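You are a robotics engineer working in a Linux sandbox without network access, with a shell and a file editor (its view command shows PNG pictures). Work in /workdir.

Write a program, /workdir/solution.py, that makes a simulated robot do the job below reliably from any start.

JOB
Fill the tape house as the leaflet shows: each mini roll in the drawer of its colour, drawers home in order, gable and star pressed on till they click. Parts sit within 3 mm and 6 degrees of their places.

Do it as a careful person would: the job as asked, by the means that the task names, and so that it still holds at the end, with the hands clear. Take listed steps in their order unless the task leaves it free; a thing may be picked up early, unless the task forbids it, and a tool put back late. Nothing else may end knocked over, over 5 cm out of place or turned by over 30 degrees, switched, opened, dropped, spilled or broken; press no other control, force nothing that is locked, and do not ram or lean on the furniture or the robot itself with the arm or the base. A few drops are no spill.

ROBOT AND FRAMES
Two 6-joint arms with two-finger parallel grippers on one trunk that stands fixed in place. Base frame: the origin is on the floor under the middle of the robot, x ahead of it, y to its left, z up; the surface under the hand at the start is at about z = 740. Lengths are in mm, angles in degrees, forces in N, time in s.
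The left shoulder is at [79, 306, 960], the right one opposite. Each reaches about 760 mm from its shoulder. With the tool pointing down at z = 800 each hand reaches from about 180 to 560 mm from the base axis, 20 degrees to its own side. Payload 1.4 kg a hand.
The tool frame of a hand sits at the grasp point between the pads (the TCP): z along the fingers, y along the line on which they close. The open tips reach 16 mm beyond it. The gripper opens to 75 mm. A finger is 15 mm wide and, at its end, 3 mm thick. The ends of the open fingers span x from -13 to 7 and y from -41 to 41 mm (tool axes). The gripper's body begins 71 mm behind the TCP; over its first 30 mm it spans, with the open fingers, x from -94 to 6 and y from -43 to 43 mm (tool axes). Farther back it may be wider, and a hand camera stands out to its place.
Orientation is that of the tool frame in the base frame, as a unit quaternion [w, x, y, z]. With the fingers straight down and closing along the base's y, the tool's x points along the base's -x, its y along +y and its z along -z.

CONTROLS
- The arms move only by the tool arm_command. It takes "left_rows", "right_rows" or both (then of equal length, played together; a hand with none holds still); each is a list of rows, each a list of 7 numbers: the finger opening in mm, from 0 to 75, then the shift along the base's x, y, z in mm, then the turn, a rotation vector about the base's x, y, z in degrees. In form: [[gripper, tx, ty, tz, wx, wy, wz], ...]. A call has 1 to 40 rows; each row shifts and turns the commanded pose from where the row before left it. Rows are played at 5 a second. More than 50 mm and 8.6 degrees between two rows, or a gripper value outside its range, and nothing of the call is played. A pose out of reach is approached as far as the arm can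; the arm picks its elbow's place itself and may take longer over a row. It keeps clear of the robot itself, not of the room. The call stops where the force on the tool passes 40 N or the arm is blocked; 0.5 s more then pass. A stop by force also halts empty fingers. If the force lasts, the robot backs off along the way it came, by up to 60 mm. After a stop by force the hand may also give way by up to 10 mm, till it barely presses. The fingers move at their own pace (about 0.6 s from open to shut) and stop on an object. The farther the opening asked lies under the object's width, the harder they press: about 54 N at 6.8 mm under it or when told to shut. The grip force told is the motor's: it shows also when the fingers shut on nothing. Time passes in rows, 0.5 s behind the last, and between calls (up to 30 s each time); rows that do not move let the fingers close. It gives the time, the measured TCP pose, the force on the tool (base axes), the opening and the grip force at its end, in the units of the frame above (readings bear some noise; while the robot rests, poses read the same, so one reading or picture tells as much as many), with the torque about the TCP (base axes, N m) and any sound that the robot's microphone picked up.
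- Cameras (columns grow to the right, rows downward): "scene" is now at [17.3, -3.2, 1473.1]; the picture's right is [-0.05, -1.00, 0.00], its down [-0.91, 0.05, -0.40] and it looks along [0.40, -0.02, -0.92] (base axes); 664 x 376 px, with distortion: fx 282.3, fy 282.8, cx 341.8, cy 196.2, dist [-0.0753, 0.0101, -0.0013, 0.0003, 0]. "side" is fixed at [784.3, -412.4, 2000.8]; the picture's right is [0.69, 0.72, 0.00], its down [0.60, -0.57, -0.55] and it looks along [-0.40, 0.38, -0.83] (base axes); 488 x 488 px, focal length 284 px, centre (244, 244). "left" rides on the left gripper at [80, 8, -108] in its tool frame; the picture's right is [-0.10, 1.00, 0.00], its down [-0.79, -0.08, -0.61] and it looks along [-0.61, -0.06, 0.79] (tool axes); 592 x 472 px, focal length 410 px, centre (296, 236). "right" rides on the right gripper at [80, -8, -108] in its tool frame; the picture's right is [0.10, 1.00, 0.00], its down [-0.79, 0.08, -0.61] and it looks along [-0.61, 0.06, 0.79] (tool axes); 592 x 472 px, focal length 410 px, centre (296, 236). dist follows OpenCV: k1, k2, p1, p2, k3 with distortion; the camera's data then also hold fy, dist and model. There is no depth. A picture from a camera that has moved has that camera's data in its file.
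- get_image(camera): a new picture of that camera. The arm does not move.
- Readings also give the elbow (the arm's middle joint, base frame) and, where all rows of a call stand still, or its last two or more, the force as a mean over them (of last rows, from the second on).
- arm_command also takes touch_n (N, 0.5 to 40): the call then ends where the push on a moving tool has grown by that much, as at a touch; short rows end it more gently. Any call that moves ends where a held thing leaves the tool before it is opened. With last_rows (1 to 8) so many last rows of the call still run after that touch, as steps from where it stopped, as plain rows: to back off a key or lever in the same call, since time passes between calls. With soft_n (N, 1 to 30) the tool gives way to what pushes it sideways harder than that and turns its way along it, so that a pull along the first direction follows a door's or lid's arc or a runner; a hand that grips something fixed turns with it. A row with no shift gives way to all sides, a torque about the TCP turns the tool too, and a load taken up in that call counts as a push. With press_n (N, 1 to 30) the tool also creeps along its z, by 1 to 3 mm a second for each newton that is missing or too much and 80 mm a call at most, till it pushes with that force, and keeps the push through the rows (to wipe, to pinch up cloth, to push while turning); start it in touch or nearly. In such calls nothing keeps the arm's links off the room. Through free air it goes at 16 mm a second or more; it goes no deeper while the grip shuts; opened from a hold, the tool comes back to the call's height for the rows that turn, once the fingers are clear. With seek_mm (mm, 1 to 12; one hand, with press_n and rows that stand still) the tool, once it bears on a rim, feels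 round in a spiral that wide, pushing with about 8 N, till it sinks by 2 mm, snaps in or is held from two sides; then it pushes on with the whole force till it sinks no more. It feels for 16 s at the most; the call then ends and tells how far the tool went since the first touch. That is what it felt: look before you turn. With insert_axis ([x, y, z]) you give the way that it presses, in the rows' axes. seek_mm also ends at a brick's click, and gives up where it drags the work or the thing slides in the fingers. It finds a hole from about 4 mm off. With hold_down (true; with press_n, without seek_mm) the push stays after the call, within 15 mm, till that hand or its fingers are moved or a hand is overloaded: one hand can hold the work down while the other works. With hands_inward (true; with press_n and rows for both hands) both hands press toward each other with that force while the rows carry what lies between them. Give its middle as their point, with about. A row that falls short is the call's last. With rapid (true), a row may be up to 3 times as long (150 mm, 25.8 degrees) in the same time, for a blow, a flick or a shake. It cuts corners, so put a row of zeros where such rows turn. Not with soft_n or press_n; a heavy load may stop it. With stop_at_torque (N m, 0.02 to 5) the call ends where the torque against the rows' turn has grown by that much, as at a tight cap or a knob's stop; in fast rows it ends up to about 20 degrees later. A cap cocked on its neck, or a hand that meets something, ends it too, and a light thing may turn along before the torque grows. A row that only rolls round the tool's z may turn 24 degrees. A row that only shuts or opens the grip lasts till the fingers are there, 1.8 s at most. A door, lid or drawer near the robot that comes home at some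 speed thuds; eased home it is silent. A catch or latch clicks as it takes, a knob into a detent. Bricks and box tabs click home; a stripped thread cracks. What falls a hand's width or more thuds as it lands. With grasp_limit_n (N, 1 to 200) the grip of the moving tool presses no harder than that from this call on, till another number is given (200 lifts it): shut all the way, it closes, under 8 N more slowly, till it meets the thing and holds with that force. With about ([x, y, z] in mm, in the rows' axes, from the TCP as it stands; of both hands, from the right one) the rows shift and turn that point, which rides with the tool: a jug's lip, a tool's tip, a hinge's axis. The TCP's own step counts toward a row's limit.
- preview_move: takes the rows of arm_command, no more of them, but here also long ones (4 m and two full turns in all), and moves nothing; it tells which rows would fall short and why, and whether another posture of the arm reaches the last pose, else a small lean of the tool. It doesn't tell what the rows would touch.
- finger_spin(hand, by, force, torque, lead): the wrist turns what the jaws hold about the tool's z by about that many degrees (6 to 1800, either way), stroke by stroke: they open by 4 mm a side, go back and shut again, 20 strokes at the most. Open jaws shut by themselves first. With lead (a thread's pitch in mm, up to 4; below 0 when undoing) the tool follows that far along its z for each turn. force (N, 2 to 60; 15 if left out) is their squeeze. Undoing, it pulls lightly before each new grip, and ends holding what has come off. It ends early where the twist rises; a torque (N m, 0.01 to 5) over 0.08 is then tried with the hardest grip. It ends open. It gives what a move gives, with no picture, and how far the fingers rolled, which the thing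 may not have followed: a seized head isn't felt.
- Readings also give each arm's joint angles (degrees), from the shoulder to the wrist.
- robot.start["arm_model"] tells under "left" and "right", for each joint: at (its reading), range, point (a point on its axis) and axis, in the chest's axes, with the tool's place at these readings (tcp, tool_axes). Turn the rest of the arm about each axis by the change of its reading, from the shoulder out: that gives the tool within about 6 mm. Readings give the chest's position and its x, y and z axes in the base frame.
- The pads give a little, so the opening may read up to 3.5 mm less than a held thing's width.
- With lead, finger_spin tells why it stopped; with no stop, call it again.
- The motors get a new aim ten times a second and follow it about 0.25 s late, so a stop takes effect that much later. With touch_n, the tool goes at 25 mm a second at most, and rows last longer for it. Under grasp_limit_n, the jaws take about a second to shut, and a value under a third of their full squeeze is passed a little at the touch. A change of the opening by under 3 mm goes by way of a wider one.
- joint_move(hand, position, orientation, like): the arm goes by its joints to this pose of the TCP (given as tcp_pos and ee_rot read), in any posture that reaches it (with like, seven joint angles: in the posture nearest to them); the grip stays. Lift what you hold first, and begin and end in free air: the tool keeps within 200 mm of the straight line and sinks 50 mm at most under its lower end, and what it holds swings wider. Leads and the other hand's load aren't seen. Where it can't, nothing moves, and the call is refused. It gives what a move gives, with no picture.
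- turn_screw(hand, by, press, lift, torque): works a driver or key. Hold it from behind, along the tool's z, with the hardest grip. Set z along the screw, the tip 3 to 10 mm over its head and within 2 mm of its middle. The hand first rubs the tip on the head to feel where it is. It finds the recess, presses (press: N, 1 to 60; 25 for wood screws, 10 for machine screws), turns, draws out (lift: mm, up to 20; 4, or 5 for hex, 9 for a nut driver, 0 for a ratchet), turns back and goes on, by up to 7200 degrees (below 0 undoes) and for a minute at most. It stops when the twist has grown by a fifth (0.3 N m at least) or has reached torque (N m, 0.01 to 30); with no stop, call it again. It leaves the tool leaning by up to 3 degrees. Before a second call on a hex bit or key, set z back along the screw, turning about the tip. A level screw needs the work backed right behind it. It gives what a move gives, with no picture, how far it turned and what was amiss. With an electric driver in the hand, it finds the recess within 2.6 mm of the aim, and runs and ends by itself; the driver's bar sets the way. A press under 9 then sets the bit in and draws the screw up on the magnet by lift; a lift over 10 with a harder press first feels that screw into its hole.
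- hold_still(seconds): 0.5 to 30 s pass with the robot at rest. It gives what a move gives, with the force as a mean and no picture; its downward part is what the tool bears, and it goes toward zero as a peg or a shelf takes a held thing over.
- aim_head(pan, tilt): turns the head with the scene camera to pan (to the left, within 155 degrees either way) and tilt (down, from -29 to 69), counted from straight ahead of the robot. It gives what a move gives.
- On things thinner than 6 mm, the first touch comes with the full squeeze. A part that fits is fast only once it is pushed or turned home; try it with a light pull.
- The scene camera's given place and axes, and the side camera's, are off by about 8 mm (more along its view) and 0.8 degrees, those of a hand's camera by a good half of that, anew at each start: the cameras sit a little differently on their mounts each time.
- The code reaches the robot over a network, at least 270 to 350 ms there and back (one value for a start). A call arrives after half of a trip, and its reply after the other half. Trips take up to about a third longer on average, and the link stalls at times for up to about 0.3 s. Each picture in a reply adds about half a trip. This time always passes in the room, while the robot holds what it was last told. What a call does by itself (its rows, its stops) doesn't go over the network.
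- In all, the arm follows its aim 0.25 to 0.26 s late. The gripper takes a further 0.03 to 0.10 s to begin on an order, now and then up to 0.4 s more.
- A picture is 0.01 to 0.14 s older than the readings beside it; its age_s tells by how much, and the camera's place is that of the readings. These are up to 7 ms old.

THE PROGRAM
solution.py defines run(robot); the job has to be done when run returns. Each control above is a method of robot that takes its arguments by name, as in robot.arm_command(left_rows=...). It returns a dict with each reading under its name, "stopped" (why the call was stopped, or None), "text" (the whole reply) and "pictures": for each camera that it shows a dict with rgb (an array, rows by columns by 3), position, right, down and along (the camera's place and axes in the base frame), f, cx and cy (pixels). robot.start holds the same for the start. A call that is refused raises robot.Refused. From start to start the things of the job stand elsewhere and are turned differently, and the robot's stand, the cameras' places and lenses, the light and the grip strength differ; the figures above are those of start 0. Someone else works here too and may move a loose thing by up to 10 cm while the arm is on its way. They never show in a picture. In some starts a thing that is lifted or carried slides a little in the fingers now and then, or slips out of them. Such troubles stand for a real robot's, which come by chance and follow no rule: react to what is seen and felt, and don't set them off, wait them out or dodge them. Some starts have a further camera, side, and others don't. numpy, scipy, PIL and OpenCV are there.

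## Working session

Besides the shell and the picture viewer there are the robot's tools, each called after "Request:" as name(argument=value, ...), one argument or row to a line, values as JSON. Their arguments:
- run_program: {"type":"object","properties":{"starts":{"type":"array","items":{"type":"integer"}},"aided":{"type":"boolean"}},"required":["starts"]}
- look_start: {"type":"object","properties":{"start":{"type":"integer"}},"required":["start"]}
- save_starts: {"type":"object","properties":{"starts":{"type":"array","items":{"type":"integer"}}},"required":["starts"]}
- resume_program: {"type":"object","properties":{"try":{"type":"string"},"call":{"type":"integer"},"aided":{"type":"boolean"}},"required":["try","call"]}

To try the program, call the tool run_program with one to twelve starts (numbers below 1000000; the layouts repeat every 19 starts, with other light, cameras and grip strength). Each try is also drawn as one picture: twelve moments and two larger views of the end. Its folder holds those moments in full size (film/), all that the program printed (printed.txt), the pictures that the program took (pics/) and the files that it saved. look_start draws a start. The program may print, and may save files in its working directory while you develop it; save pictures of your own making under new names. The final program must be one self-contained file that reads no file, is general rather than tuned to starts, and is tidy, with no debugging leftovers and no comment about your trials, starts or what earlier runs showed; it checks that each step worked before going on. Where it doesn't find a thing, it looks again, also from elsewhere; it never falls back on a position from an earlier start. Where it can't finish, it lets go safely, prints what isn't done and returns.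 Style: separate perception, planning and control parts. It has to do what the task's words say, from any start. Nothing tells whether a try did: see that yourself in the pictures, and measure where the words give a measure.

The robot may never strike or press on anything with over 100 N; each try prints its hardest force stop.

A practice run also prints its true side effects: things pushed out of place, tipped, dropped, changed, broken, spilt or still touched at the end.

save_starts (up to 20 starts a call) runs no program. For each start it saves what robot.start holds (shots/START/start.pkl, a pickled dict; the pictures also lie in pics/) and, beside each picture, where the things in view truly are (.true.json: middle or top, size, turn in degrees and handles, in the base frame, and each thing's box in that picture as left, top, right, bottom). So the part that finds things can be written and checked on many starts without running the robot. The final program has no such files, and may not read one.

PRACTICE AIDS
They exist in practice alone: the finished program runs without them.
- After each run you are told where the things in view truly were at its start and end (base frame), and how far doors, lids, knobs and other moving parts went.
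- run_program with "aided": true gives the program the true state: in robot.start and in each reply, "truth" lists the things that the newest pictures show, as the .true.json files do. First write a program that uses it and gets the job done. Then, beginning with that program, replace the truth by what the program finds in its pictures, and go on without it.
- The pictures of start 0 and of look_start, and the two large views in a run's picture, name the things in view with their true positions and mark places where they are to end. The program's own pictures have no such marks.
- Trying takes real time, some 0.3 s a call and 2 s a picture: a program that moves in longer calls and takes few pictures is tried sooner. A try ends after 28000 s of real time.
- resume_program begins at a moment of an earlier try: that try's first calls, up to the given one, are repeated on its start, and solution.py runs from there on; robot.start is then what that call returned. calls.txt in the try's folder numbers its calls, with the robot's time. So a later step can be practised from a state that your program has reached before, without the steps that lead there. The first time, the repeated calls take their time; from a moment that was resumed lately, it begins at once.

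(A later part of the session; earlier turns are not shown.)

```bash
cd /workdir/dev/src; cat 50_world* 60_routes*
```

```text
# =============================================================================
# Perception: the things on the table, followed from picture to picture
# =============================================================================

# Colours as log(red / green) and log(green / blue), in the order of COLOURS.
TINTS = {DRAWER: np.array([(0.94, 0.10), (0.06, 0.10), (-0.42, 0.58), (0.27, 1.08),
                           (-0.25, -0.49), (0.63, 0.74), (0.35, -0.53), (0.59, -0.13)]),
         ROLL: np.array([(0.81, 0.12), (0.06, 0.05), (-0.39, 0.56), (0.09, 0.73),
                         (-0.26, -0.38), (0.36, 0.69), (0.32, -0.43), (0.25, -0.09)])}
LEAST_SUPPORT = {ROLL: 0.52, DRAWER: 0.46, HOUSE: 0.48, FULL_HOLDER: 0.5, FULL_BLOCK: 0.4, LEAFLET: 0.5,
                 HOLDER: 0.4, BLOCK: 0.4, GABLE: 0.4, STAR: 0.4}
TABLE_SPOTS = box(np.arange(240, 830, 25), np.arange(-725, 726, 25), [TABLE + 12])


class View:
    """A picture, the arm that took it, and the things that have been recognised in it."""

    def __init__(self, world, arm, picture):
        self.world, self.arm, self.picture = world, arm, picture
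        self.found = []

    def hands(self):
        back = inverse(self.arm.camera)
        return [part for arm in self.world.arms for part in hand_parts(back @ arm.pose, arm.opening)]

    def screens(self, but=None):
        back = inverse(self.arm.camera)
        return self.hands() + [(thing.shape, back @ thing.pose) for thing in self.world.things
                               if thing is not but and not thing.missed]

    def guess(self, thing):
        return inverse(self.arm.camera) @ thing.pose

    def rates(self, thing):
        """A thing's step in its own frame, as the camera sees it, for a unit of each unknown."""
        return step_map(inverse(thing.pose)) @ (thing.rates() - self.arm.rates() - self.arm.mount_rates())

    def doubt(self, thing):
        return self.world.estimate.doubt(self.rates(thing))

    def measurement(self, thing, sighting):
        rates, miss, noise = sighting.measurement(self.guess(thing))
        return rates @ self.rates(thing), miss, noise

    def coverage(self, thing):
        """About how many pixels of a thing's edges lie in the picture."""
        points = carry(self.guess(thing), thing.shape.points[::3])
        inside = self.picture.sees(points, ()) & (points[:, 2] < SIGHT + 100)
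        return thing.shape.solids.radius * (inside * self.picture.focal / points[:, 2]).mean()

    def white(self):
        """The tint of the table, which is nearly grey."""
        points = carry(inverse(self.arm.camera), TABLE_SPOTS)
        points = points[self.picture.sees(points, self.screens())]
        colours = self.picture.at(self.picture.rgb, self.picture.pixels(points)) if len(points) else np.zeros((0, 3))
        colours = colours[colours.max(axis=1) < 250]
        return np.median(-np.diff(np.log(colours + 8.0)), axis=0) if len(colours) > 10 else np.zeros(2)


class World:
    """Keeps the list of things, and brings it up to date with each picture."""

    def __init__(self):
        self.estimate = Estimate()
        self.arms, self.things, self.spare_slots = [], [], []
        self.unseen = np.ones(len(TABLE_SPOTS))
        self.rims = {}

    def create(self, shape):
        slot = self.spare_slots.pop() if self.spare_slots else self.estimate.add(np.zeros(6), np.zeros(6))
        self.things.append(Thing(shape, self.estimate, slot))
        return self.things[-1]

    def remove(self, thing):
        for borne in self.borne_by(thing):
            self.remove(borne)
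        self.things.remove(thing)
        self.spare_slots.append(thing.slot)

    def borne_by(self, bearer):
        return [thing for thing in self.things if thing.bearer is bearer]

    def of(self, shape):
        return [thing for thing in self.things if thing.shape is shape]

    def observe(self, arm, picture, wanted=()):
        """Follows the known things in a picture, and searches it for things of the wanted shapes."""
        view = View(self, arm, picture)
        arm.forget_wander()
        for thing in self.things:
            thing.sighting = None
        sizes = {thing: view.coverage(thing) for thing in self.things}
        for thing in sorted(self.things, key=sizes.get, reverse=True)[:10]:
            if sizes[thing] > 3:
                self.follow(view, thing)
        for shape in wanted:
            self.discover(view, shape)
        if wanted and not any(thing.name for thing in self.things):
            self.note_rim(view)
        if wanted:
            points = carry(inverse(arm.camera), TABLE_SPOTS)
            self.unseen[covered(picture, points, view.screens())] *= 0.25
        for thing in list(self.things):
            if thing in self.things and not thing.name and not thing.bearer and thing.missed >= min(3, thing.seen):
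                self.remove(thing)
        return view

    def note_rim(self, view):
        side = view.arm.chain.side
        rim = find_rim(view.picture, view.arm.camera, view.picture.silhouettes(view.hands(), 12), side)
        if rim[0] > max(4.0, 0.7 * self.rims.get(side, [0])[0]):
            self.rims[side] = rim

    def inside_rims(self, points):
        """How far points are from the table's sides, beyond which there may be walls."""
        ways = [side * (offset + slant * points[..., 0] - points[..., 1])
                for side, (_, offset, slant) in self.rims.items()]
        return np.min(ways + [np.full(points.shape[:-1], 1000.0)], axis=0)

    def calibrate(self, arm, picture):
        """Learns how the camera sits on its mount, from where the empty fingers show."""
        shape = joined(*((FINGERS[side], shift(y=side * arm.opening / 2)) for side in FINGERS))
        rates = -step_map(inverse(arm.pose)) @ arm.mount_rates()
        guess = inverse(arm.mount)
        sighting = Sighting(picture, shape, guess, self.estimate.doubt(rates), ())
        if sighting.support > 0.4:
            own, miss, noise = sighting.measurement(guess)
            self.estimate.absorb(own @ rates, miss, noise)
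        return sighting.support > 0.4

    def follow(self, view, thing):
        guess, doubt, screens = view.guess(thing), view.doubt(thing), view.screens(but=thing)
        if np.trace(doubt[:2, :2]) > 12.0 ** 2:
            return
        sighting = Sighting(view.picture, thing.shape, guess, doubt, screens)
        if sighting.share < 0.18:
            return
        least = LEAST_SUPPORT[thing.shape]
        plain = sighting.share > 0.45 and sighting.distance < 0.85 * SIGHT
        if plain and sighting.support < least + 0.08 and thing.bearer is None:
            slid = sliding(4.0, 4.0 * (thing.shape is not ROLL))
            second = Sighting(view.picture, thing.shape, guess, doubt + np.diag(slid ** 2), screens)
            if second.support > max(least, sighting.support + 0.1):
                sighting = second
                thing.loosen(slid)
        if sighting.support < (least - 0.05 if plain else least) or plain and sighting.balance < 0.4 * least:
            thing.missed += plain
            return
        if self.estimate.surprise(*view.measurement(thing, sighting)) > 30:
            if not plain:
                return
            self.estimate.loosen(view.arm.slot[ArmModel.WANDER], 2 * ArmModel.WANDER_SPREAD)
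            thing.loosen(floating(0.7, 0.7) if thing.bearer else sliding(1.0, 1.0))
        self.accept(view, thing, sighting)

    def accept(self, view, thing, sighting):
        self.estimate.absorb(*view.measurement(thing, sighting))
        thing.sighting, thing.seen, thing.missed = sighting, thing.seen + 1, 0
        view.found.append(thing)
        if thing.root is not thing:
            return
        colour = sighting.colour() if thing.shape in TINTS else None
        if colour is not None and sighting.share > 0.4:
            thing.tints.append(-np.diff(colour) - view.white)
        if thing.shape is DRAWER:
            thing.knob_votes += sighting.knob_votes()
            thing.spin(90 * thing.knob_votes.argmax())

    def discover(self, view, shape):
        finder, picture = FINDERS[shape], view.picture
        hidden = picture.silhouettes(view.hands(), 12)
        hidden |= picture.silhouettes([(thing.shape, view.guess(thing)) for thing in view.found], 2)
        back = inverse(view.arm.camera)
        for candidate in back @ np.reshape(finder.candidates(picture, view.arm.camera, hidden), (-1, 4, 4)):
            place = self.on_table(view.arm.camera, candidate, finder)
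            if any(overlapping(shape, place, other.shape, other.pose) for other in view.found):
                continue
            thing = self.create(shape)
            sighting = self.first_sighting(view, thing, place, finder)
            if sighting is None:
                self.remove(thing)
                continue
            self.accept(view, thing, sighting)
            if shape in STANDS:
                thing.shape, part, seat = STANDS[shape]
                view.found.append(self.create(part))
                view.found[-1].put(thing, seat, floating(0.3, 0.3))
            self.identify(view, thing)
            if shape not in TINTS:
                break

    @staticmethod
    def on_table(camera, seen, finder):
        """The pose on the table that shows its outline where a pose in the camera's frame does."""
        place = camera @ seen @ finder.middle
        ray = carry(place, (0, 0, finder.level)) - camera[:3, 3]
        spot = camera[:3, 3] + ray * (TABLE + finder.level - camera[2, 3]) / ray[2]
        return upright(*spot[:2], TABLE, yaw_of(place)) @ inverse(finder.middle)

    def first_sighting(self, view, thing, place, finder):
        """Fits a newly created thing near a candidate's place; None unless it plainly is there."""
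        shape, tries = thing.shape, []
        screens = view.hands() + [(other.shape, view.guess(other)) for other in self.things if other is not thing
                                  and not other.missed and (other in view.found or other.shape is not shape)]
        loose = sliding(150.0, 0.0 if shape is ROLL else 0.5 * finder.yaws[1])
        for twin in finder.twins(place)[:2 if shape in (HOUSE, FULL_HOLDER) else 1]:
            thing.put(None, twin, loose)
            doubt, guess = view.doubt(thing), view.guess(thing)
            middle = finder.middle @ shift(z=finder.level)
            ray = (guess @ middle)[:3, 3] @ guess[:3, :3]
            across = np.linalg.svd(ray[None])[2][1:] @ step_map(inverse(middle))[:3]
            noise = (0.8 * finder.cell) ** 2 * np.eye(2)
            doubt -= doubt @ across.T @ np.linalg.solve(across @ doubt @ across.T + noise, across @ doubt)
            tries.append((Sighting(view.picture, shape, guess, doubt, screens), twin))
        sighting, twin = max(tries, key=lambda one: one[0].support * one[0].evidence)
        least = LEAST_SUPPORT[shape]
        if sighting.support < least or sighting.balance < 0.7 * least or sighting.share < (0.25 if shape is LEAFLET else 0.5):
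            return None
        thing.put(None, self.on_table(view.arm.camera, sighting.pose, finder), loose * (1, 1, 1, 1, 1, 3))
        return sighting if self.estimate.surprise(*view.measurement(thing, sighting)) < 25 else None

    def identify(self, view, new):
        """If a discovered thing is one that is already listed, that one takes its place."""
        others = [thing for thing in self.of(new.shape) if thing is not new]
        if new.shape in TINTS:
            others.sort(key=lambda thing: np.linalg.norm(thing.tint - new.tint))
            others = others[:1] if others and others[0].name else [
                thing for thing in others if np.linalg.norm(thing.tint - new.tint) < 0.3]
        for old in others:
            if old in view.found and old.name:
                view.found.remove(new)
                self.remove(new)
                return
            if old not in view.found and (self.merge(old, new) or old.name or new.shape not in TINTS):
                old.slot, new.slot = new.slot, old.slot
                old.bearer, old.seat, old.knob_votes = None, new.seat, new.knob_votes
                old.sighting, old.seen, old.missed = new.sighting, old.seen + 1, 0
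                old.tints += new.tints
                self.remove(new)
                view.found[:] = [old if thing is new else thing for thing in view.found if thing in (*self.things, new)]
                return

    def merge(self, old, new):
        """Takes two things as standing at the same place, if that is believable."""
        rates = (step_map(pose(-new.pose[:3, 3])) @ (new.rates() - old.rates()))[:2]
        measurement = rates, (old.pose - new.pose)[:2, 3], 1.5 ** 2 * np.eye(2)
        if old.bearer or self.estimate.surprise(*measurement) > 16:
            return False
        self.estimate.absorb(*measurement)
        new.knob_votes += np.roll(old.knob_votes, -round((yaw_of(new.pose) - yaw_of(old.pose)) / 90))
        if new.shape is DRAWER:
            new.spin(90 * new.knob_votes.argmax())
        return True

    def colour_matches(self, shape):
        """The things of a shape by their colours' names, as far as they have been found."""
        things = self.of(shape)
        costs = np.array([np.linalg.norm(TINTS[shape] - thing.tint, axis=1) ** 2 + 0.02 / thing.seen
                          for thing in things]).reshape(-1, len(COLOURS))
        return {COLOURS[k]: things[i] for i, k in zip(*linear_sum_assignment(costs)) if costs[i, k] < 0.35 ** 2}


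def covered(picture, points, screens):
    """Which spots on the table a picture shows well enough to find a thing there."""
    pixels = picture.pixels(points)
    margin = 30 * picture.focal / points[:, 2:].clip(20)
    inside = ((pixels > margin) & (pixels < picture.size - margin)).all(axis=1) & (points[:, 2] < 0.85 * SIGHT)
    return inside & picture.sees(points, screens)


def overlapping(shape, place, other_shape, other_place):
    """Whether two things could not both stand where they do."""
    points = carry(inverse(other_place) @ place, shape.skin)
    return other_shape.bulk.distance(points).min() < -5.0
# =============================================================================
# Planning: room around the arm, and routes through it
# =============================================================================

def balls(points, radius):
    return np.c_[points, np.full(len(points), radius)]


def hand_balls(opening):
    """Balls (centre and radius) that fill the gripper and its camera, in the tool's frame."""
    fingers = [balls(FINGERS[side].skin + (0, side * opening / 2, 0), 0.0) for side in FINGERS]
    return np.vstack([*fingers, balls(box(np.linspace(-82, -6, 5), np.linspace(-44, 44, 6), (-78, -92)), 13.0),
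                      balls(box([-44], [0], (-115, -140, -165)), 42.0),
                      balls(box((0, 25, 50), [0], [-122]), 15.0), balls(box((76, 86), (-8, 8), (-106, -118)), 14.0)])


class Space:
    """The room that an arm, and what it holds, has among the things."""

    FAR = 40.0

    def __init__(self, world, arm, opening=None, ignore=(), load=None):
        self.world, self.arm = world, arm
        self.hand = hand_balls(arm.opening if opening is None else opening)
        if load is None:
            load = [(thing.shape, inverse(arm.pose) @ thing.pose) for thing in world.things if thing.root is arm]
        self.load = np.vstack([np.zeros((0, 4)), *(balls(carry(seat, shape.skin), 0.0) for shape, seat in load)])
        self.obstacles = [(thing.shape.bulk, thing.pose) for thing in world.things
                          if thing.root is not arm and thing not in ignore]
        self.obstacles += [(shape.bulk, place) for other in world.arms if other is not arm
                           for shape, place in hand_parts(other.pose, other.opening)]

    def among_things(self, points, radii):
        """For each row of points, the least distance of their balls from any thing."""
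        room = np.full(len(points), self.FAR)
        low, high = points.min(axis=1) - radii.max(), points.max(axis=1) + radii.max()
        for solids, place in self.obstacles:
            corners = carry(place, box(*solids.bounds.T))
            bottom, top = corners.min(axis=0) - self.FAR / 2, corners.max(axis=0) + self.FAR / 2
            rows = np.flatnonzero(((low < top) & (high > bottom)).all(axis=1))
            near = points[rows]
            row, column = np.nonzero(((near + radii[:, None] > bottom) & (near - radii[:, None] < top)).all(axis=2))
            if len(row):
                gaps = solids.distance(carry(inverse(place), near[row, column])) - radii[column]
                np.minimum.at(room, rows[row], gaps)
        return room

    def room(self, tools, with_table=True):
        """The room at each tool pose: below zero in a collision or out of reach."""
        joints = self.arm.solve(tools)
        room = np.full(len(tools), -50.0)
        able = slack(joints) > 1.5
        if able.any():
            frames = self.arm.frames(joints[able])
            links = [carry(frames[2], box([FOREARM[0] / 2], [0], (0, 65, 130, 195))),
                     carry(frames[3], [(0, 0, 0), (0, 0, 50)])]
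            carried = np.vstack([self.hand, self.load])
            points = np.concatenate([carry(tools[able], carried[:, :3]), *links], axis=1)
            radii = np.r_[carried[:, 3], np.full(6, 45.0)]
            inside = (self.world.inside_rims(points) + RIM_WIDTH - radii).min(axis=1)
            room[able] = np.minimum(self.among_things(points, radii), inside)
            if with_table:
                room[able] = np.minimum(room[able], (points[..., 2] - radii).min(axis=1) - TABLE)
        return room


def to_polar(arm, tool):
    """A tool pose as bearing, radius and height from the shoulder's axis, twist, and two angles of swing."""
    x, y, _ = tool[:3, 3] - arm.chain.shoulder
    bearing = math.degrees(math.atan2(y, x))
    hand = turn("z", -bearing) @ tool @ FINGERS_DOWN
    twist = yaw_of(hand)
    return np.r_[bearing, math.hypot(x, y), tool[2, 3], twist, turn_vector((turn("z", -twist) @ hand)[:3, :3])[:2]]


def from_polar(arm, polar):
    bearing, radius, height, twist = polar.T[:4]
    swing = identities([len(polar)])
    swing[:, :3, :3] = Rotation.from_rotvec(np.c_[polar[:, 4:], np.zeros(len(polar))], degrees=True).as_matrix()
    return upright(*arm.chain.shoulder[:2], height, bearing) @ upright(radius, 0, 0, twist) @ swing @ FINGERS_DOWN


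POLAR_SCALE = np.array([7.5, 1.0, 1.0, 3.0, 4.0, 4.0])


def route(space, start, goal, wanted_room=14.0):
    """Tool poses that lead from start to goal clear of all things, low where possible; None if there is no way."""
    arm = space.arm
    ends = np.array([to_polar(arm, start), to_polar(arm, goal)])
    lifts, pulls = grid((0, 35, 80, 140, 210), (0, 70, 160))
    detours = np.c_[np.zeros(len(lifts)), -pulls, lifts, np.zeros((len(lifts), 3))][1:]
    nodes = np.vstack([ends, *(end + detours for end in ends)])
    nodes = np.vstack([nodes, *(np.c_[nodes[2:, :3], np.tile(end[3:], (len(nodes) - 2, 1))] for end in ends)])
    nodes = nodes[np.sort(np.unique(np.c_[nodes, np.arange(len(nodes)) == 1].round(), axis=0, return_index=True)[1])]
    rooms = space.room(from_polar(arm, nodes))
    if rooms[1] <= -50:
        return None
    ends_room = rooms[:2].clip(None, wanted_room)
    nodes = nodes[(rooms > wanted_room) | (np.arange(len(nodes)) < 2)]
    lengths = np.linalg.norm((nodes[:, None] - nodes) * POLAR_SCALE, axis=2)
    costs, legs = lengths + 30.0, {}
    while True:
        way = shortest_way(costs)
        if way is None:
            return None
        for a, b in zip(way, way[1:]):
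            if (a, b) not in legs:
                leg = np.linspace(nodes[a], nodes[b], int(lengths[a, b] / 14) + 2)
                from_ends = np.linalg.norm((leg[:, None] - ends) * POLAR_SCALE, axis=2)
                needed = (ends_room - 1.0 + 0.15 * from_ends).min(axis=1).clip(None, wanted_room)
                legs[a, b] = from_polar(arm, leg)
                if (space.room(legs[a, b]) < needed)[1:].any():
                    costs[a, b] = np.inf
                    break
        else:
            return np.concatenate([legs[a, b] for a, b in zip(way, way[1:])])


def shortest_way(costs):
    """The cheapest chain of nodes from node 0 to node 1."""
    total, before = np.full(len(costs), np.inf), np.zeros(len(costs), int)
    total[0] = 0.0
    for _ in range(4):
        through = total[:, None] + costs
        better = through.min(axis=0) < total
        total[better], before[better] = through.min(axis=0)[better], through.argmin(axis=0)[better]
    way = [1]
    while np.isfinite(total[1]) and way[0] != 0:
        way.insert(0, before[way[0]])
    return way if way[0] == 0 else None


def best_view(world, arms, weights, highest_only=False):
    """The arm and tool pose from which the most of the weighted table spots show, with that amount."""
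    options = []
    spots, weights = TABLE_SPOTS[weights > 0.02], weights[weights > 0.02]
    for arm in arms:
        stations = ((280, 1000), (430, 960)) if highest_only else ((280, 1000), (430, 960), (380, 900), (520, 940))
        tools = np.concatenate([
            upright(*arm.chain.shoulder[:2], height, bearing) @ shift(radius) @ pointing(yaw, tilt)
            for radius, height in stations
            for bearing, yaw, tilt in [grid(np.arange(-42, 43, 14), (-60, -30, 0, 30, 60), (0, 15))]])
        if arm.chain.side not in world.rims:
            tools = tools[arm.chain.side * (tools[:, 1, 3] - arm.chain.shoulder[1]) < -30]
        tools = tools[Space(world, arm).room(tools) > 25]
        points = carry(inverse(tools @ arm.mount), spots)
        across, down = (points[..., k] / points[..., 2].clip(1) for k in (0, 1))
        shown = (np.abs(across) < 0.62) & (down > -0.48) & (down < np.where(np.abs(across) > 0.3, 0.4, -0.05))
        shown &= points[..., 2] < 0.85 * SIGHT
        for k in np.argsort(-(shown @ weights))[:25]:
            eye = (tools[k] @ arm.mount)[:3, 3]
            for thing in world.things:
                if thing.shape not in TINTS and shown[k].any():
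                    back = inverse(thing.pose)
                    shown[k, shown[k]] = ~thing.shape.bulk.hides(carry(back, spots[shown[k]]), carry(back, eye))
            way = np.abs(arm.solve(tools[k]) - arm.joints).max()
            options.append((shown[k] @ weights / (1 + way / 200), arm, tools[k]))
    return max(options, key=lambda option: option[0], default=(0.0, None, None))
```

```bash
cd /workdir/dev; cat src/70_control* src/80_survey* rec.py mk.sh replay.py lib.py e6.py
```

```text
# =============================================================================
# Control: moving a soft arm with friction in its joints
# =============================================================================

class Trouble(Exception):
    """A step did not go as planned."""


class Arm(ArmModel):
    """Moves one arm. Each joint is aimed ahead of its path by what its friction holds it back."""

    DRAG = np.array([0.23, 0.23, 0.65, 0.48, 0.5, 0.45])
    DRAG_BY_LOAD = np.array([0.0, 0.07, 0.0, 0.0, 0.0, 0.0])

    def __init__(self, robot, name, world):
        super().__init__(name, np.round(robot.start["chest position"]), world.estimate)
        self.robot, self.world = robot, world
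        self.take(robot.start)
        self.aim = self.joints
        self.grip = MAX_OPENING
        world.arms.append(self)

    def take(self, reply):
        joints = np.delete(reply[f"{self.name}_joint angles"], 2)
        self.read(self.chain.sharpen(joints, reply[f"{self.name}_tcp_pos"]), reply[f"{self.name}_gripper_width"])
        self.force = np.array(reply[f"{self.name}_ft_force"])

    def play(self, aims, grip=None, **options):
        """Plays joint aims, one to a row, and returns the reply."""
        self.grip = self.grip if grip is None else grip
        targets = self.chain.tool(np.vstack([self.aim, aims]))
        rows = []
        for before, after in zip(targets, targets[1:]):
            step = np.r_[after[:3, 3] - before[:3, 3], turn_vector(after[:3, :3] @ before[:3, :3].T)]
            parts = math.ceil(max(np.linalg.norm(step[:3]) / 49.5, np.linalg.norm(step[3:]) / 8.5, 1))
            rows += [[float(self.grip), *(step / parts).tolist()]] * parts
        for first in range(0, len(rows), 40):
            reply = self.robot.arm_command(**{f"{self.name}_rows": rows[first:first + 40]}, **options)
            for arm in self.world.arms:
                arm.take(reply)
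            if reply["stopped"] or "commanded pose is now" in reply["text"]:
                self.aim = self.joints
                return reply
        self.aim = aims[-1]
        return reply

    def drag(self, joints):
        return self.DRAG + self.DRAG_BY_LOAD * np.abs(self.chain.loads(joints))

    def paced(self, tools, speed):
        """The joint readings along a path of tool poses, one for each row, eased in and out."""
        joints = self.solve(tools)
        if np.isnan(joints).any():
            raise Trouble("a pose is out of reach")
        ways = np.linalg.norm(np.diff(tools[:, :3, 3], axis=0), axis=1)
        turns = np.linalg.norm(turn_vector(tools[1:, :3, :3] @ tools[:-1, :3, :3].swapaxes(1, 2)), axis=1)
        progress = np.r_[0.0, np.cumsum(np.maximum(ways, 5.5 * turns) + 1e-6)]
        rows = np.arange(math.ceil(5 * progress[-1] / speed) + 1)
        steps = np.minimum(np.minimum(rows + 1, len(rows) - rows), 2)
        marks = np.cumsum(steps) / steps.sum() * progress[-1]
        return np.stack([np.interp(marks, progress, column) for column in joints.T], axis=1)

    def led(self, path):
        """The aims that draw the joints along a path of readings."""
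        aims, last, lead = [], self.joints, self.aim - self.joints
        for joints, drag in zip(path, self.drag(path)):
            moving = np.abs(joints - last) > 0.03
            lead = np.where(moving, drag * np.sign(joints - last), lead)
            last = np.where(moving, joints, last)
            aims.append(last + lead + self.BACKLASH * np.sign(lead))
        return np.array(aims)

    def follow(self, tools, speed=200.0, grip=None, **options):
        reply = self.play(self.led(self.paced(tools, speed)), grip, **options)
        if reply["stopped"] and "touch_n" not in options:
            raise Trouble(f"the {self.name} arm stopped: {reply['stopped']}")
        return reply

    def straight(self, *goals, speed=80.0, **options):
        corners = [self.pose, *goals]
        return self.follow(np.concatenate([between(a, b, 6) for a, b in zip(corners, goals)]), speed, **options)

    def travel(self, goal, grip=None, speed=200.0):
        opening = self.opening if grip is None else max(grip, self.opening)
        tools = route(Space(self.world, self, opening), self.pose, goal)
        if tools is None:
            raise Trouble(f"the {self.name} arm finds no clear way")
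        return self.follow(tools, speed, grip)

    def set_grip(self, grip, **options):
        return self.play([self.aim], grip, **options)

    def picture(self):
        return Picture(self.robot.get_image(camera=self.name)["pictures"][self.name])

    def look(self, *wanted):
        return self.world.observe(self, self.picture(), wanted)

    def park(self):
        rest = upright(*self.chain.shoulder[:2], 1010.0, 12.0 * self.chain.side) @ shift(190.0) @ FINGERS_DOWN
        if np.abs(self.solve(rest) - self.joints).max() > 8:
            self.travel(rest)
# =============================================================================
# The job: finding the kit
# =============================================================================

LARGE = ((LEAFLET, LEAFLET), (FULL_HOLDER, HOLDER), (FULL_BLOCK, BLOCK), (HOUSE, HOUSE))


def missing_shapes(world):
    """The shapes of which not all things have been found for certain."""
    small = [shape for shape in TINTS if sum(thing.seen > 1 for thing in world.colour_matches(shape).values()) < 8]
    return small + [shape for shape, part in LARGE if not any(thing.seen > 1 for thing in world.of(part))]


def survey(world):
    """Looks over the table until the whole kit is known, and names its parts."""
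    for arm in world.arms:
        world.calibrate(arm, arm.picture())
        arm.set_grip(0.0)
        picture = arm.picture()
        world.calibrate(arm, picture)
        world.observe(arm, picture, missing_shapes(world))
        for yaw in (30.0, 50.0):
            side = arm.chain.side
            if side not in world.rims:
                arm.travel(upright(*arm.chain.shoulder[:2], 990.0, -12.0 * side) @ shift(290.0) @ pointing(side * yaw, 5))
                arm.look(*missing_shapes(world))
    for count in range(22):
        wanted = missing_shapes(world)
        if not wanted:
            break
        weights = world.unseen * (world.inside_rims(TABLE_SPOTS) > 15)
        for thing in world.things:
            if thing.seen < 2:
                weights[np.linalg.norm(TABLE_SPOTS[:, :2] - thing.pose[:2, 3], axis=1) < 40] += 2.0
        amount, arm, tool = best_view(world, world.arms, weights, highest_only=not world.of(LEAFLET))
        if amount < 0.5:
            world.unseen[:] = 1.0
            continue
        other = world.arms[arm is world.arms[0]]
        if gap(other.pose, tool) < 330:
            other.park()
        arm.travel(tool)
        arm.look(*wanted)


# ---- dev only: recorder ----
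import pickle, time, traceback, zlib
np.set_printoptions(precision=1, suppress=True, linewidth=200)
class Rec:
    def __init__(s, robot):
        s.robot = robot; s.start = robot.start; s.Refused = robot.Refused; s.n = 0; s.t = 0
        s.f = open('log.pkl', 'wb'); s.out = open('notes.txt', 'w'); s.put('start', {}, robot.start)
    def put(s, name, kw, r):
        d = {k: v for k, v in r.items() if k not in ('arm_model', 'pictures')}
        d['pictures'] = {c: {k: (zlib.crc32(np.ascontiguousarray(v).tobytes()) if k == 'rgb' else v) for k, v in p.items()} for c, p in r.get('pictures', {}).items()}
        s.last = r; s.t = r.get('t', s.t)
        pickle.dump((name, kw, d), s.f); s.f.flush()
    def note(s, *a):
        print('[%d %.0f]' % (s.n, s.t), *a, file=s.out, flush=True)
    def __getattr__(s, name):
        def call(**kw):
            r = getattr(s.robot, name)(**kw); s.n += 1; s.put(name, kw, r); return r
        return call
def true_pose(t):
    return upright(t['centre'][0], t['centre'][1], 740, t['yaw'] + 90.) @ shift({'little drawer': 6, 'plywood house': -41.7}.get(t['name'], 0))
def run(robot):
    global REC, note
    REC = robot if hasattr(type(robot), 'note') else Rec(robot); note = REC.note
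    try: main(REC)
    except Exception:
        note(traceback.format_exc()); print(traceback.format_exc()[-400:])
    print('calls', REC.n, 't', REC.t, 'cpu %.0f' % time.process_time())
cd /workdir; (for f in dev/src/*.py; do cat $f; echo; echo; done; for f in rec.py "$@"; do cat dev/$f; done) > solution.py; python3 -c "import solution" && rm -rf __pycache__
# replay(run, hook): runs the run's own solution.py (or given source) against its log
import pickle,sys,time,glob,os,zlib
os.environ['OPENBLAS_NUM_THREADS']='1'
import numpy as np,cv2
class End(BaseException): pass
def entries(run):
    f=open(run+'/log.pkl','rb');E=[]
    while True:
        try: E.append(pickle.load(f))
        except Exception: return E
def pic_files(run): return sorted(glob.glob(run+'/pics/*.png'))
class Replay:
    class Refused(Exception): pass
    def __init__(s,run,stop=None,quiet=False,strict=True):
        s.run=run;s.E=entries(run);s.start=s.E[0][2];s.n=0;s.t=0;s.stop=stop or len(s.E)-1;s.quiet=quiet;s.strict=strict;s.last=s.start
        s.files={};F=pic_files(run);k=len(F)-sum(len(e[2]['pictures']) for e in s.E[1:])
        for i,e in enumerate(s.E):
            for c in (e[2]['pictures'] if i else ()): s.files[i,c]=F[k];k+=1
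    def note(s,*a):
        if not s.quiet: print('[%d %.0f]'%(s.n,s.t),*a)
    def reply(s,n):
        r=dict(s.E[n][2]);r['pictures']={c:dict(p,rgb=cv2.imread(s.files[n,c])[...,::-1]) for c,p in r['pictures'].items()};return r
    def __getattr__(s,name):
        if name.startswith('_'): raise AttributeError(name)
        def call(**kw):
            if s.n>=s.stop: raise End()
            s.n+=1
            if s.E[s.n][0]!=name: print('DIVERGED at',s.n,name,s.E[s.n][0]);raise End()
            r=s.reply(s.n);s.t=r.get('t',s.t);s.last=r;return r
        return call
def replay(run,stop=None,src=None,setup=None,quiet=False):
    G={'__name__':'sol'};src=src or run+'/solution.py';exec(compile(open(src).read(),src,'exec'),G)
    init=G['World'].__init__
    def wi(self,*a,**k): init(self,*a,**k);G['W']=self
    G['World'].__init__=wi
    R=Replay(run,stop,quiet);G['R']=R
    if setup: setup(G)
    cwd=os.getcwd();os.makedirs('/tmp/rp',exist_ok=True);R.files={k:os.path.abspath(v) for k,v in R.files.items()};os.chdir('/tmp/rp')
    try: G['run'](R)
    except End: pass
    os.chdir(cwd);return G
import pickle,sys,time,glob,os
os.environ['OPENBLAS_NUM_THREADS']='1'
for f in sorted(glob.glob('/workdir/dev/src/*.py')): exec(compile(open(f).read(),f,'exec'))
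np.set_printoptions(precision=1,suppress=True,linewidth=200)
def quat(q): return Rotation.from_quat(list(q[1:])+[q[0]]).as_matrix()
KIND={'little drawer':DRAWER,'mini roll':ROLL,'plywood house':HOUSE,'gable':GABLE,'star':STAR}
NAME={DRAWER:'drawer',ROLL:'roll',HOUSE:'house',GABLE:'gable',STAR:'star',HOLDER:'holder',BLOCK:'block',FULL_HOLDER:'fholder',FULL_BLOCK:'fblock',LEAFLET:'leaflet'}
def tpose(t):
    T=upright(t['centre'][0],t['centre'][1],740,t['yaw']+90.)
    return T@shift({'little drawer':6,'plywood house':-41.7}.get(t['name'],0))
def load(run):
    out=[];cams=pickle.load(open(run+'/cam.pkl','rb')) if os.path.exists(run+'/cam.pkl') else None
    for k,d,a in pickle.load(open(run+'/log.pkl','rb')):
        if k!='look': continue
        h=a['cam'];p=Picture(d['pictures'][h]);st=a['state'];p.hand=h;p.q=np.delete(st[h+'_joint angles'],2);p.w=max(0,st[h+'_gripper_width']);p.truth=d.get('truth');p.st=st
        p.tool=pose(st[h+'_tcp_pos'],quat(st[h+'_ee_rot']));p.cam=cams[len(out)] if cams else None
        out.append(p)
    return out
def draw(pic,items,sc=2,crop=None,screens=()):
    im=cv2.resize(pic.rgb[...,::-1],None,fx=sc,fy=sc,interpolation=cv2.INTER_CUBIC)
    for sh,T in items:
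        P=carry(T,sh.points);P=P[pic.sees(P,[*screens,*items])]
        for u in pic.pixels(P): cv2.circle(im,tuple(np.rint((u+.5)*sc-.5).astype(int)),1 if sc>2 else 0,(255,0,255),-1)
    if crop: im=im[int(crop[2]*sc):int(crop[3]*sc),int(crop[0]*sc):int(crop[1]*sc)]
    return im[::-1,::-1].copy()
def tile(ims,cols,name='/workdir/v/a.png'):
    H=max(i.shape[0] for i in ims);W=max(i.shape[1] for i in ims)
    ims=[cv2.copyMakeBorder(i,0,H-i.shape[0],0,W-i.shape[1],0) for i in ims]
    while len(ims)%cols: ims.append(ims[0]*0)
    cv2.imwrite(name,np.vstack([np.hstack(ims[j:j+cols]) for j in range(0,len(ims),cols)]))
def dump(world, name):
    nm={DRAWER:'drawer',ROLL:'roll',HOUSE:'house',GABLE:'gable',STAR:'star',HOLDER:'holder',BLOCK:'block',LEAFLET:'leaflet'}
    pickle.dump(([(nm[t.shape],t.pose,t.seen,t.tint,t.knob_votes) for t in world.things],[a.faults for a in world.arms],world.rims),open(name,'wb'))
def friction(W,arm,rng):
    D=[];G=pose([rng.uniform(400,470),arm.chain.side*rng.uniform(0,80),905])@pointing(0,35)
    def go(tag,T,speed):
        q0,a0=arm.joints,arm.aim;arm.straight(T,speed=speed);D.append((tag,q0,a0,arm.solve(T),arm.aim,arm.joints,to_step(inverse(pose(T[:3,3]))@arm.pose@inverse(pose((0,0,0),T[:3,:3])))))
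    arm.travel(shift(-30)@G)
    for sp in(20,50,100):
        for k in range(3):
            go('back',shift(-25,*rng.normal(size=2)*1.5)@G,80);go('run%d'%sp,G,sp)
    for k in range(8): go('fix',shift(*rng.normal(size=3)*1.2)@G,20)
    go('back',shift(-25)@G,80)
    for k in range(8): go('step',shift(-25+4*k+4)@G,20)
    pickle.dump(D,open('fric.pkl','wb'))
def main(robot):
    W=World();L,R=[Arm(robot,h,W) for h in('left','right')]
    survey(W);note('survey',robot.n,len(missing_shapes(W)));dump(W,'world.pkl')
    rng=np.random.default_rng(int(abs(W.things[0].pose[0,3])))
    for lf in W.of(LEAFLET):
        L.park();T=pose([lf.pose[0,3]-260,lf.pose[1,3]-30,960])@pointing(8,40)
        try: R.travel(T,grip=75);R.look();note('leaflet')
        except Trouble as e: note(e)
    arm,other=(L,R) if rng.random()<.5 else (R,L)
    other.park();friction(W,arm,rng)
    house=W.of(HOUSE)[0];house.name='house'
    for arm,other in((L,R),(R,L)):
      for flip in(0,180):
        for dy in(0,30,-30):
          seat=shift(28,dy,84)@pointing(90+flip,0);G=house.pose@seat
          if Space(W,arm,75,ignore=[house]).room(np.array([G,shift(z=50)@G])).min()<8: continue
          sp=Space(W,arm,56,ignore=[house],load=[(HOUSE,inverse(seat))])
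          for k in range(100):
            a=rng.uniform(0,6.3);P=shift(80*np.cos(a),80*np.sin(a))@house.pose@turn('z',rng.choice([-45,45]))
            if sp.room(np.array([shift(z=3)@P@seat,shift(z=45)@P@seat]),False).min()>8: break
          else: continue
          other.park();arm.travel(shift(z=50)@G,grip=75);arm.look();arm.straight(house.pose@seat);arm.look()
          note('err',to_step(inverse(house.pose@seat)@arm.pose));r=arm.set_grip(0);note(r['text'])
          house.put(arm,inverse(arm.pose)@house.pose,floating(2,2));f0=arm.force
          arm.straight(shift(z=45)@arm.pose);arm.look();note('lift',arm.force,to_step(house.pose),house.sighting and house.sighting.support)
          arm.straight(shift(z=45)@P@inverse(house.place));arm.look()
          r=arm.straight(shift(z=-12)@P@inverse(house.place),touch_n=6);note(r['text'],to_step(house.pose));arm.look()
          arm.set_grip(75);house.put_on_table(house.pose,sliding(3,3));arm.straight(shift(z=50)@arm.pose);arm.look();note(to_step(house.pose),to_step(P))
          return
```

```bash
cd /workdir; cat dev/lay.py; ls runs/008_start13 runs/008_start13/film; cat runs/008_start13/notes.txt | cut -c1-400; ls shots | head -30; ls start0/pics
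```

```text
import json,glob,numpy as np,cv2,pickle
COL=['red','white','green','yellow','blue','orange','purple','pink']
BGR=[(0,0,220),(200,200,200),(0,160,0),(0,220,220),(220,80,0),(0,130,255),(160,0,130),(200,150,255)]
ims=[]
for s in range(19):
    fs=glob.glob(f'shots/{s}/pics/*.true.json');L=max((json.load(open(f))['things'] for f in fs),key=len)
    allt={(t['name'],tuple(t['centre'])):t for f in fs for t in json.load(open(f))['things']}
    im=np.full((330,690,3),255,np.uint8)
    px=lambda p:(int(345-p[1]*.5),int(330-(p[0]-200)*.5))
    for sg in(1,-1):
        for r,c in((490,(200,255,200)),(636,(255,220,200))): cv2.circle(im,px((60,300*sg)),int(r*.5),c,1)
    nd=nr=0
    for t in allt.values():
        a=np.radians(t['yaw']);R=np.array([[np.cos(a),-np.sin(a)],[np.sin(a),np.cos(a)]]);c=np.array(t['centre'][:2]);w,d=np.array(t['size'][:2])/2
        col=(0,0,0)
        if 'drawer' in t['name']: col=BGR[nd%8];nd+=1
        if 'roll' in t['name']: col=BGR[nr%8];nr+=1;cv2.circle(im,px(c),9,col,2);continue
        P=np.array([px(c+R@v) for v in([-w,-d],[w,-d],[w,d],[-w,d])]);cv2.polylines(im,[P],True,col,2)
        cv2.line(im,px(c+R@[0,-d]),px(c+R@[0,-d-(40 if 'house' in t['name'] else 10)]),col,2)
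    cv2.putText(im,str(s),(5,25),0,1,(0,0,0),2);cv2.rectangle(im,(0,0),(689,329),(0,0,0),1);ims.append(im)
ims+= [ims[0]*0]*2
cv2.imwrite('v/a.png',np.vstack([np.hstack(ims[j:j+3]) for j in range(0,21,3)]))
runs/008_start13:
calls.txt
film
film.png
fric.pkl
log.pkl
notes.txt
pics
printed.txt
solution.py
world.pkl

runs/008_start13/film:
00_0s.png
01_15s.png
02_32s.png
03_45s.png
04_61s.png
05_74s.png
06_87s.png
07_98s.png
08_112s.png
09_127s.png
10_143s.png
11_158s.png
[52 92] survey 52 1
[55 97] leaflet
0
1
10
11
12
13
14
15
16
17
18
2
3
4
5
6
7
8
9
000_left.json
000_left.png
000_right.json
000_right.png
000_scene.json
000_scene.png
000_side.json
000_side.png
```

View /workdir/runs/008_start13/film.png

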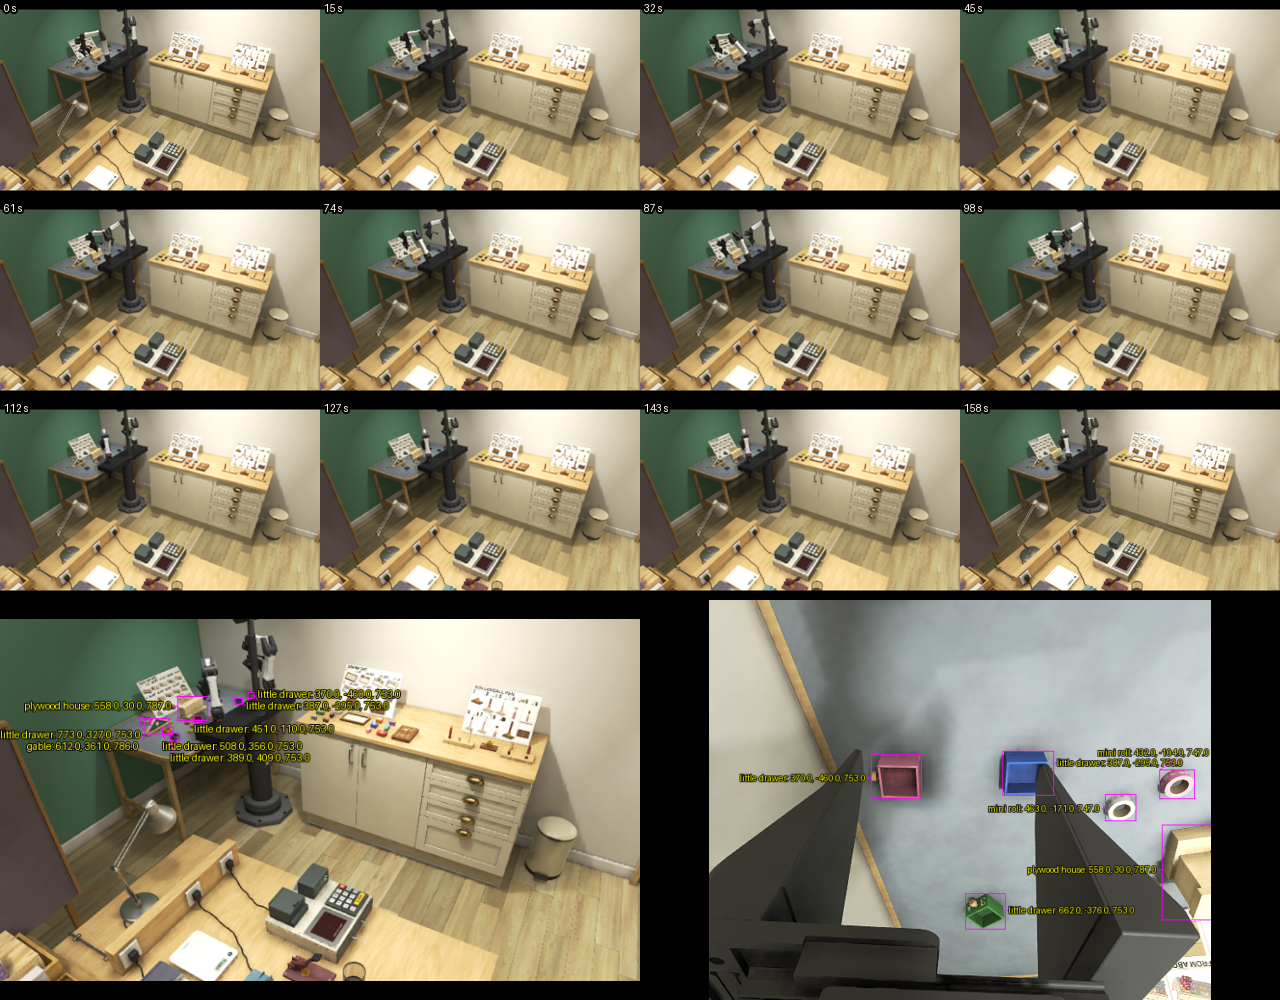

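```bash
cd /workdir; python3 dev/lay.py; python3 - <<'E'
import cv2
im=cv2.imread('/workdir/v/a.png');print(im.shape)
cv2.imwrite('/workdir/v/a.png',cv2.resize(im,None,fx=.8,fy=.8,interpolation=cv2.INTER_AREA))
E
```

```text
(2310, 2070, 3)
```

View /workdir/v/a.png

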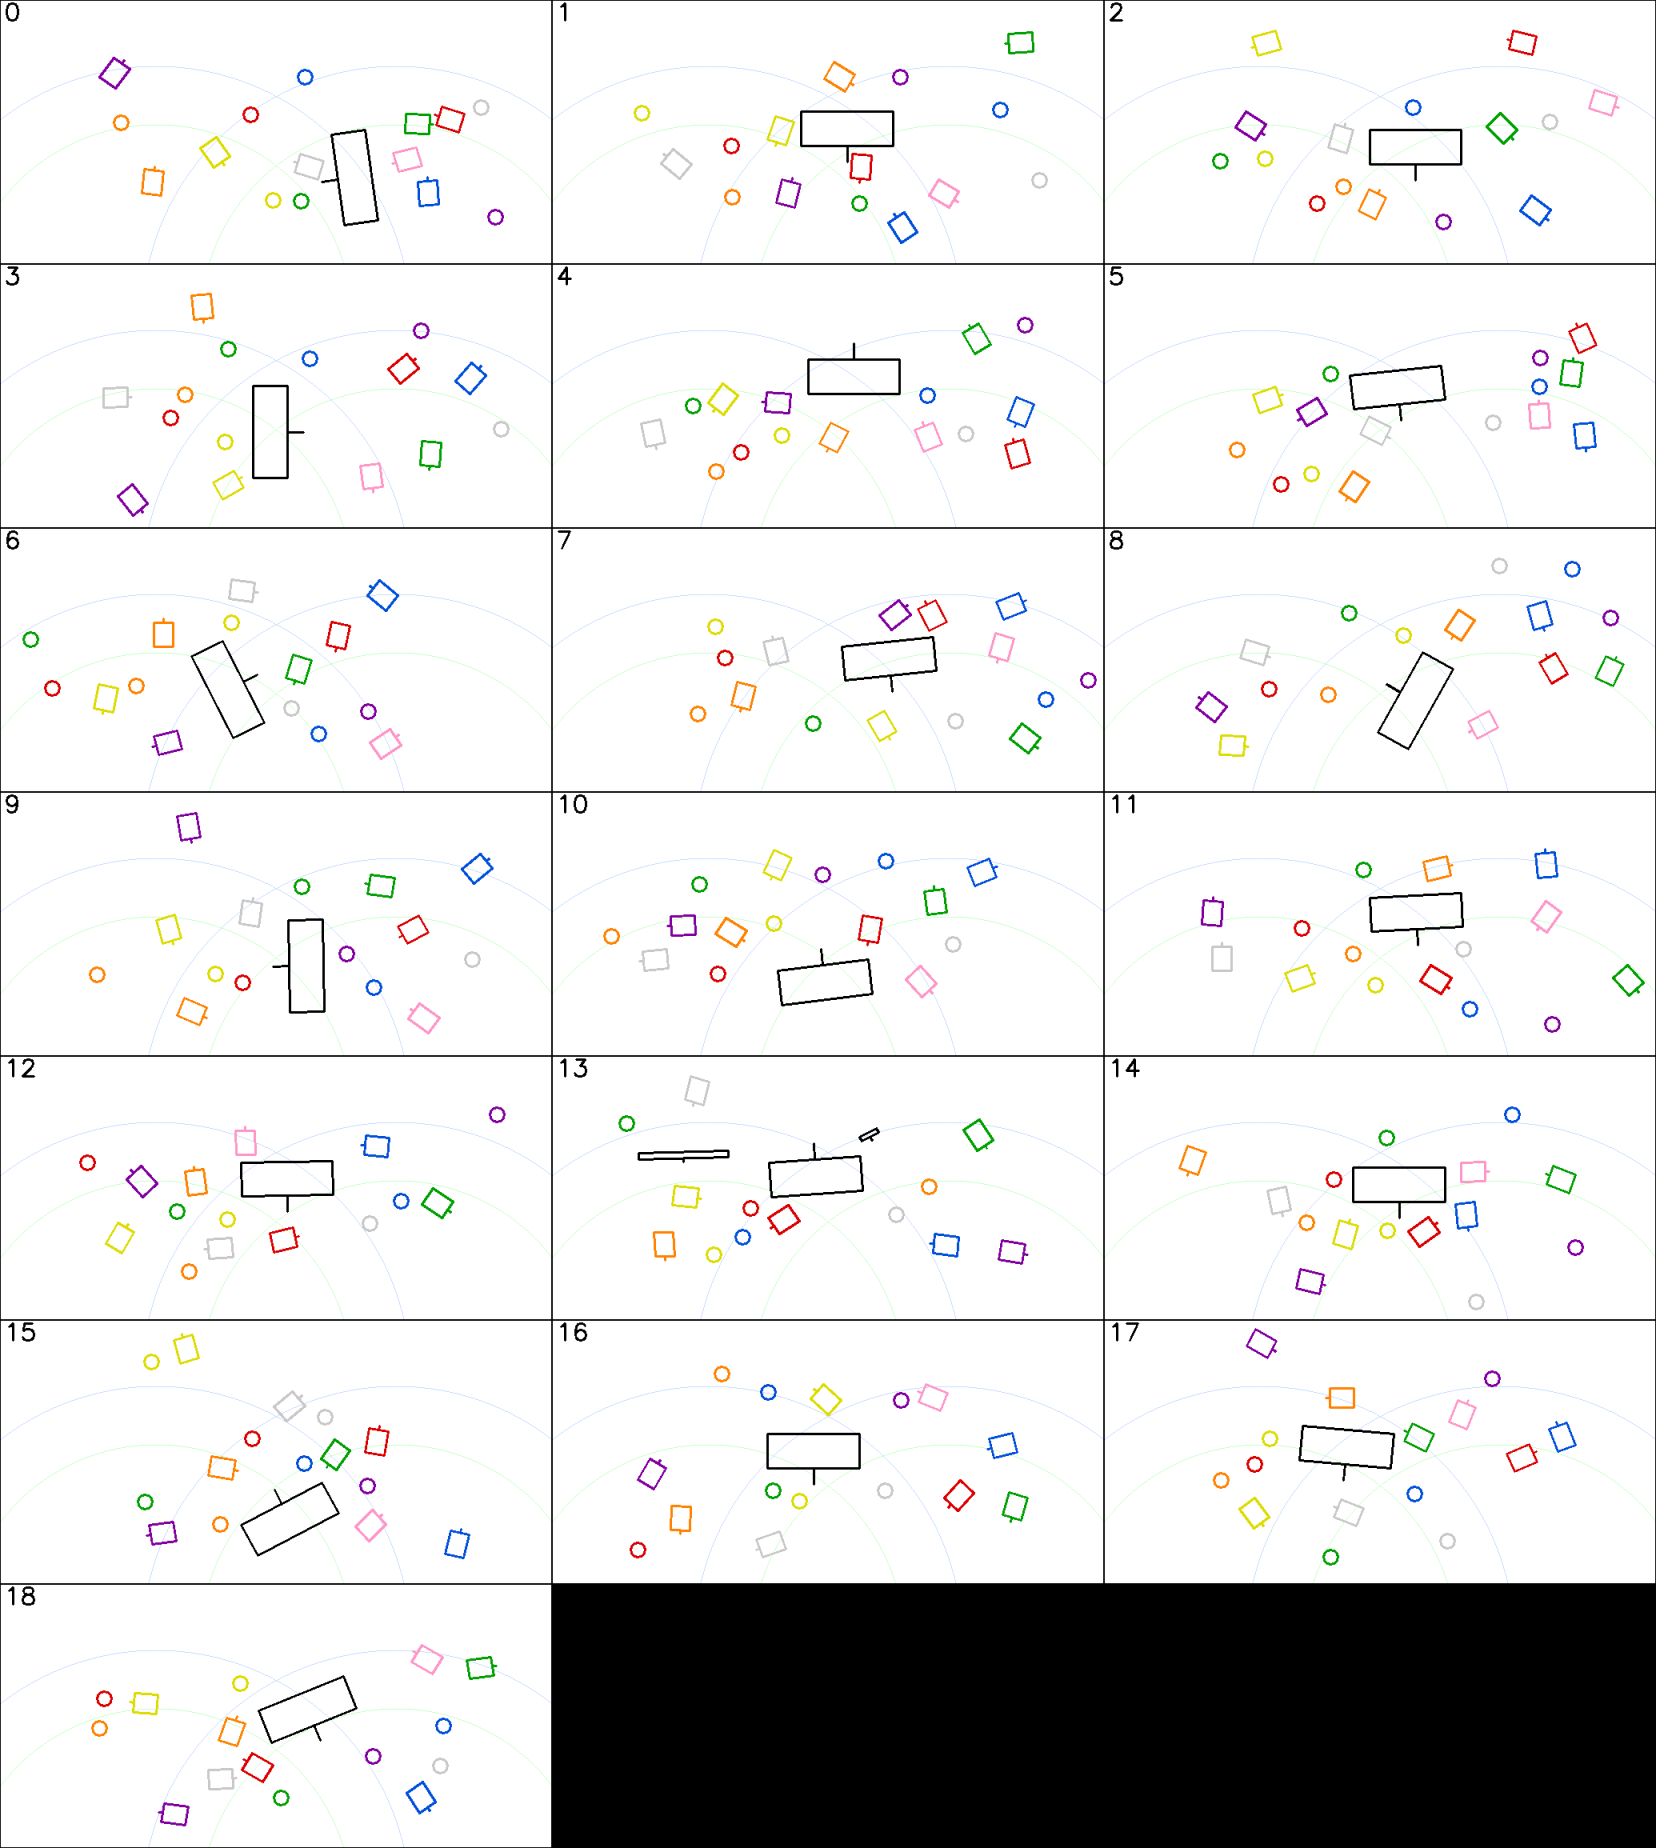

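```bash
cd /workdir
cat > dev/f1.py <<'E'
import sys;sys.path.insert(0,'/workdir/dev')
from replay import *
run=sys.argv[1];IM=[]
def setup(G):
    W=G['World'];fs=W.first_sighting;ob=W.observe;S=G['Sighting'];last=[]
    si=S.__init__
    def init(s,*a): si(s,*a);last[:]=[s]
    S.__init__=init
    def f(self,view,thing,place,finder):
        r=fs(self,view,thing,place,finder)
        if thing.shape is G['LEAFLET']:
            s=last[0];print(G['R'].n,place[:2,3].round(),G['yaw_of'](place).round(),'sup %.2f bal %.2f share %.2f'%(s.support,s.balance,s.share),r is not None)
        return r
    W.first_sighting=f
    def o(self,arm,pic,wanted=()):
        v=ob(self,arm,pic,wanted);im=cv2.resize(pic.rgb[::-1,::-1,::-1],None,fx=.4,fy=.4,interpolation=cv2.INTER_AREA);cv2.putText(im,str(G['R'].n),(3,15),0,.5,(0,0,255),1);IM.append(im);return v
    W.observe=o
G=replay(run,int(sys.argv[2]),setup=setup,quiet=True)
while len(IM)%6: IM.append(IM[0]*0)
cv2.imwrite('/workdir/v/a.png',np.vstack([np.hstack(IM[j:j+6]) for j in range(0,len(IM),6)]))
E
python3 dev/f1.py runs/008_start13 52; python3 dev/f1.py runs/008_start2 52
```

```text
8 [603.  72.] 3.0 sup 0.52 bal 0.43 share 0.36 True
14 [742.  57.] 0.0 sup 0.82 bal 0.29 share 0.54 False
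40 [749.  79.] 0.0 sup 0.75 bal 0.26 share 0.45 False
22 [709. -96.] 0.0 sup 0.77 bal 0.27 share 0.55 False
44 [ 709. -102.] 0.0 sup 0.72 bal 0.19 share 0.58 False
```

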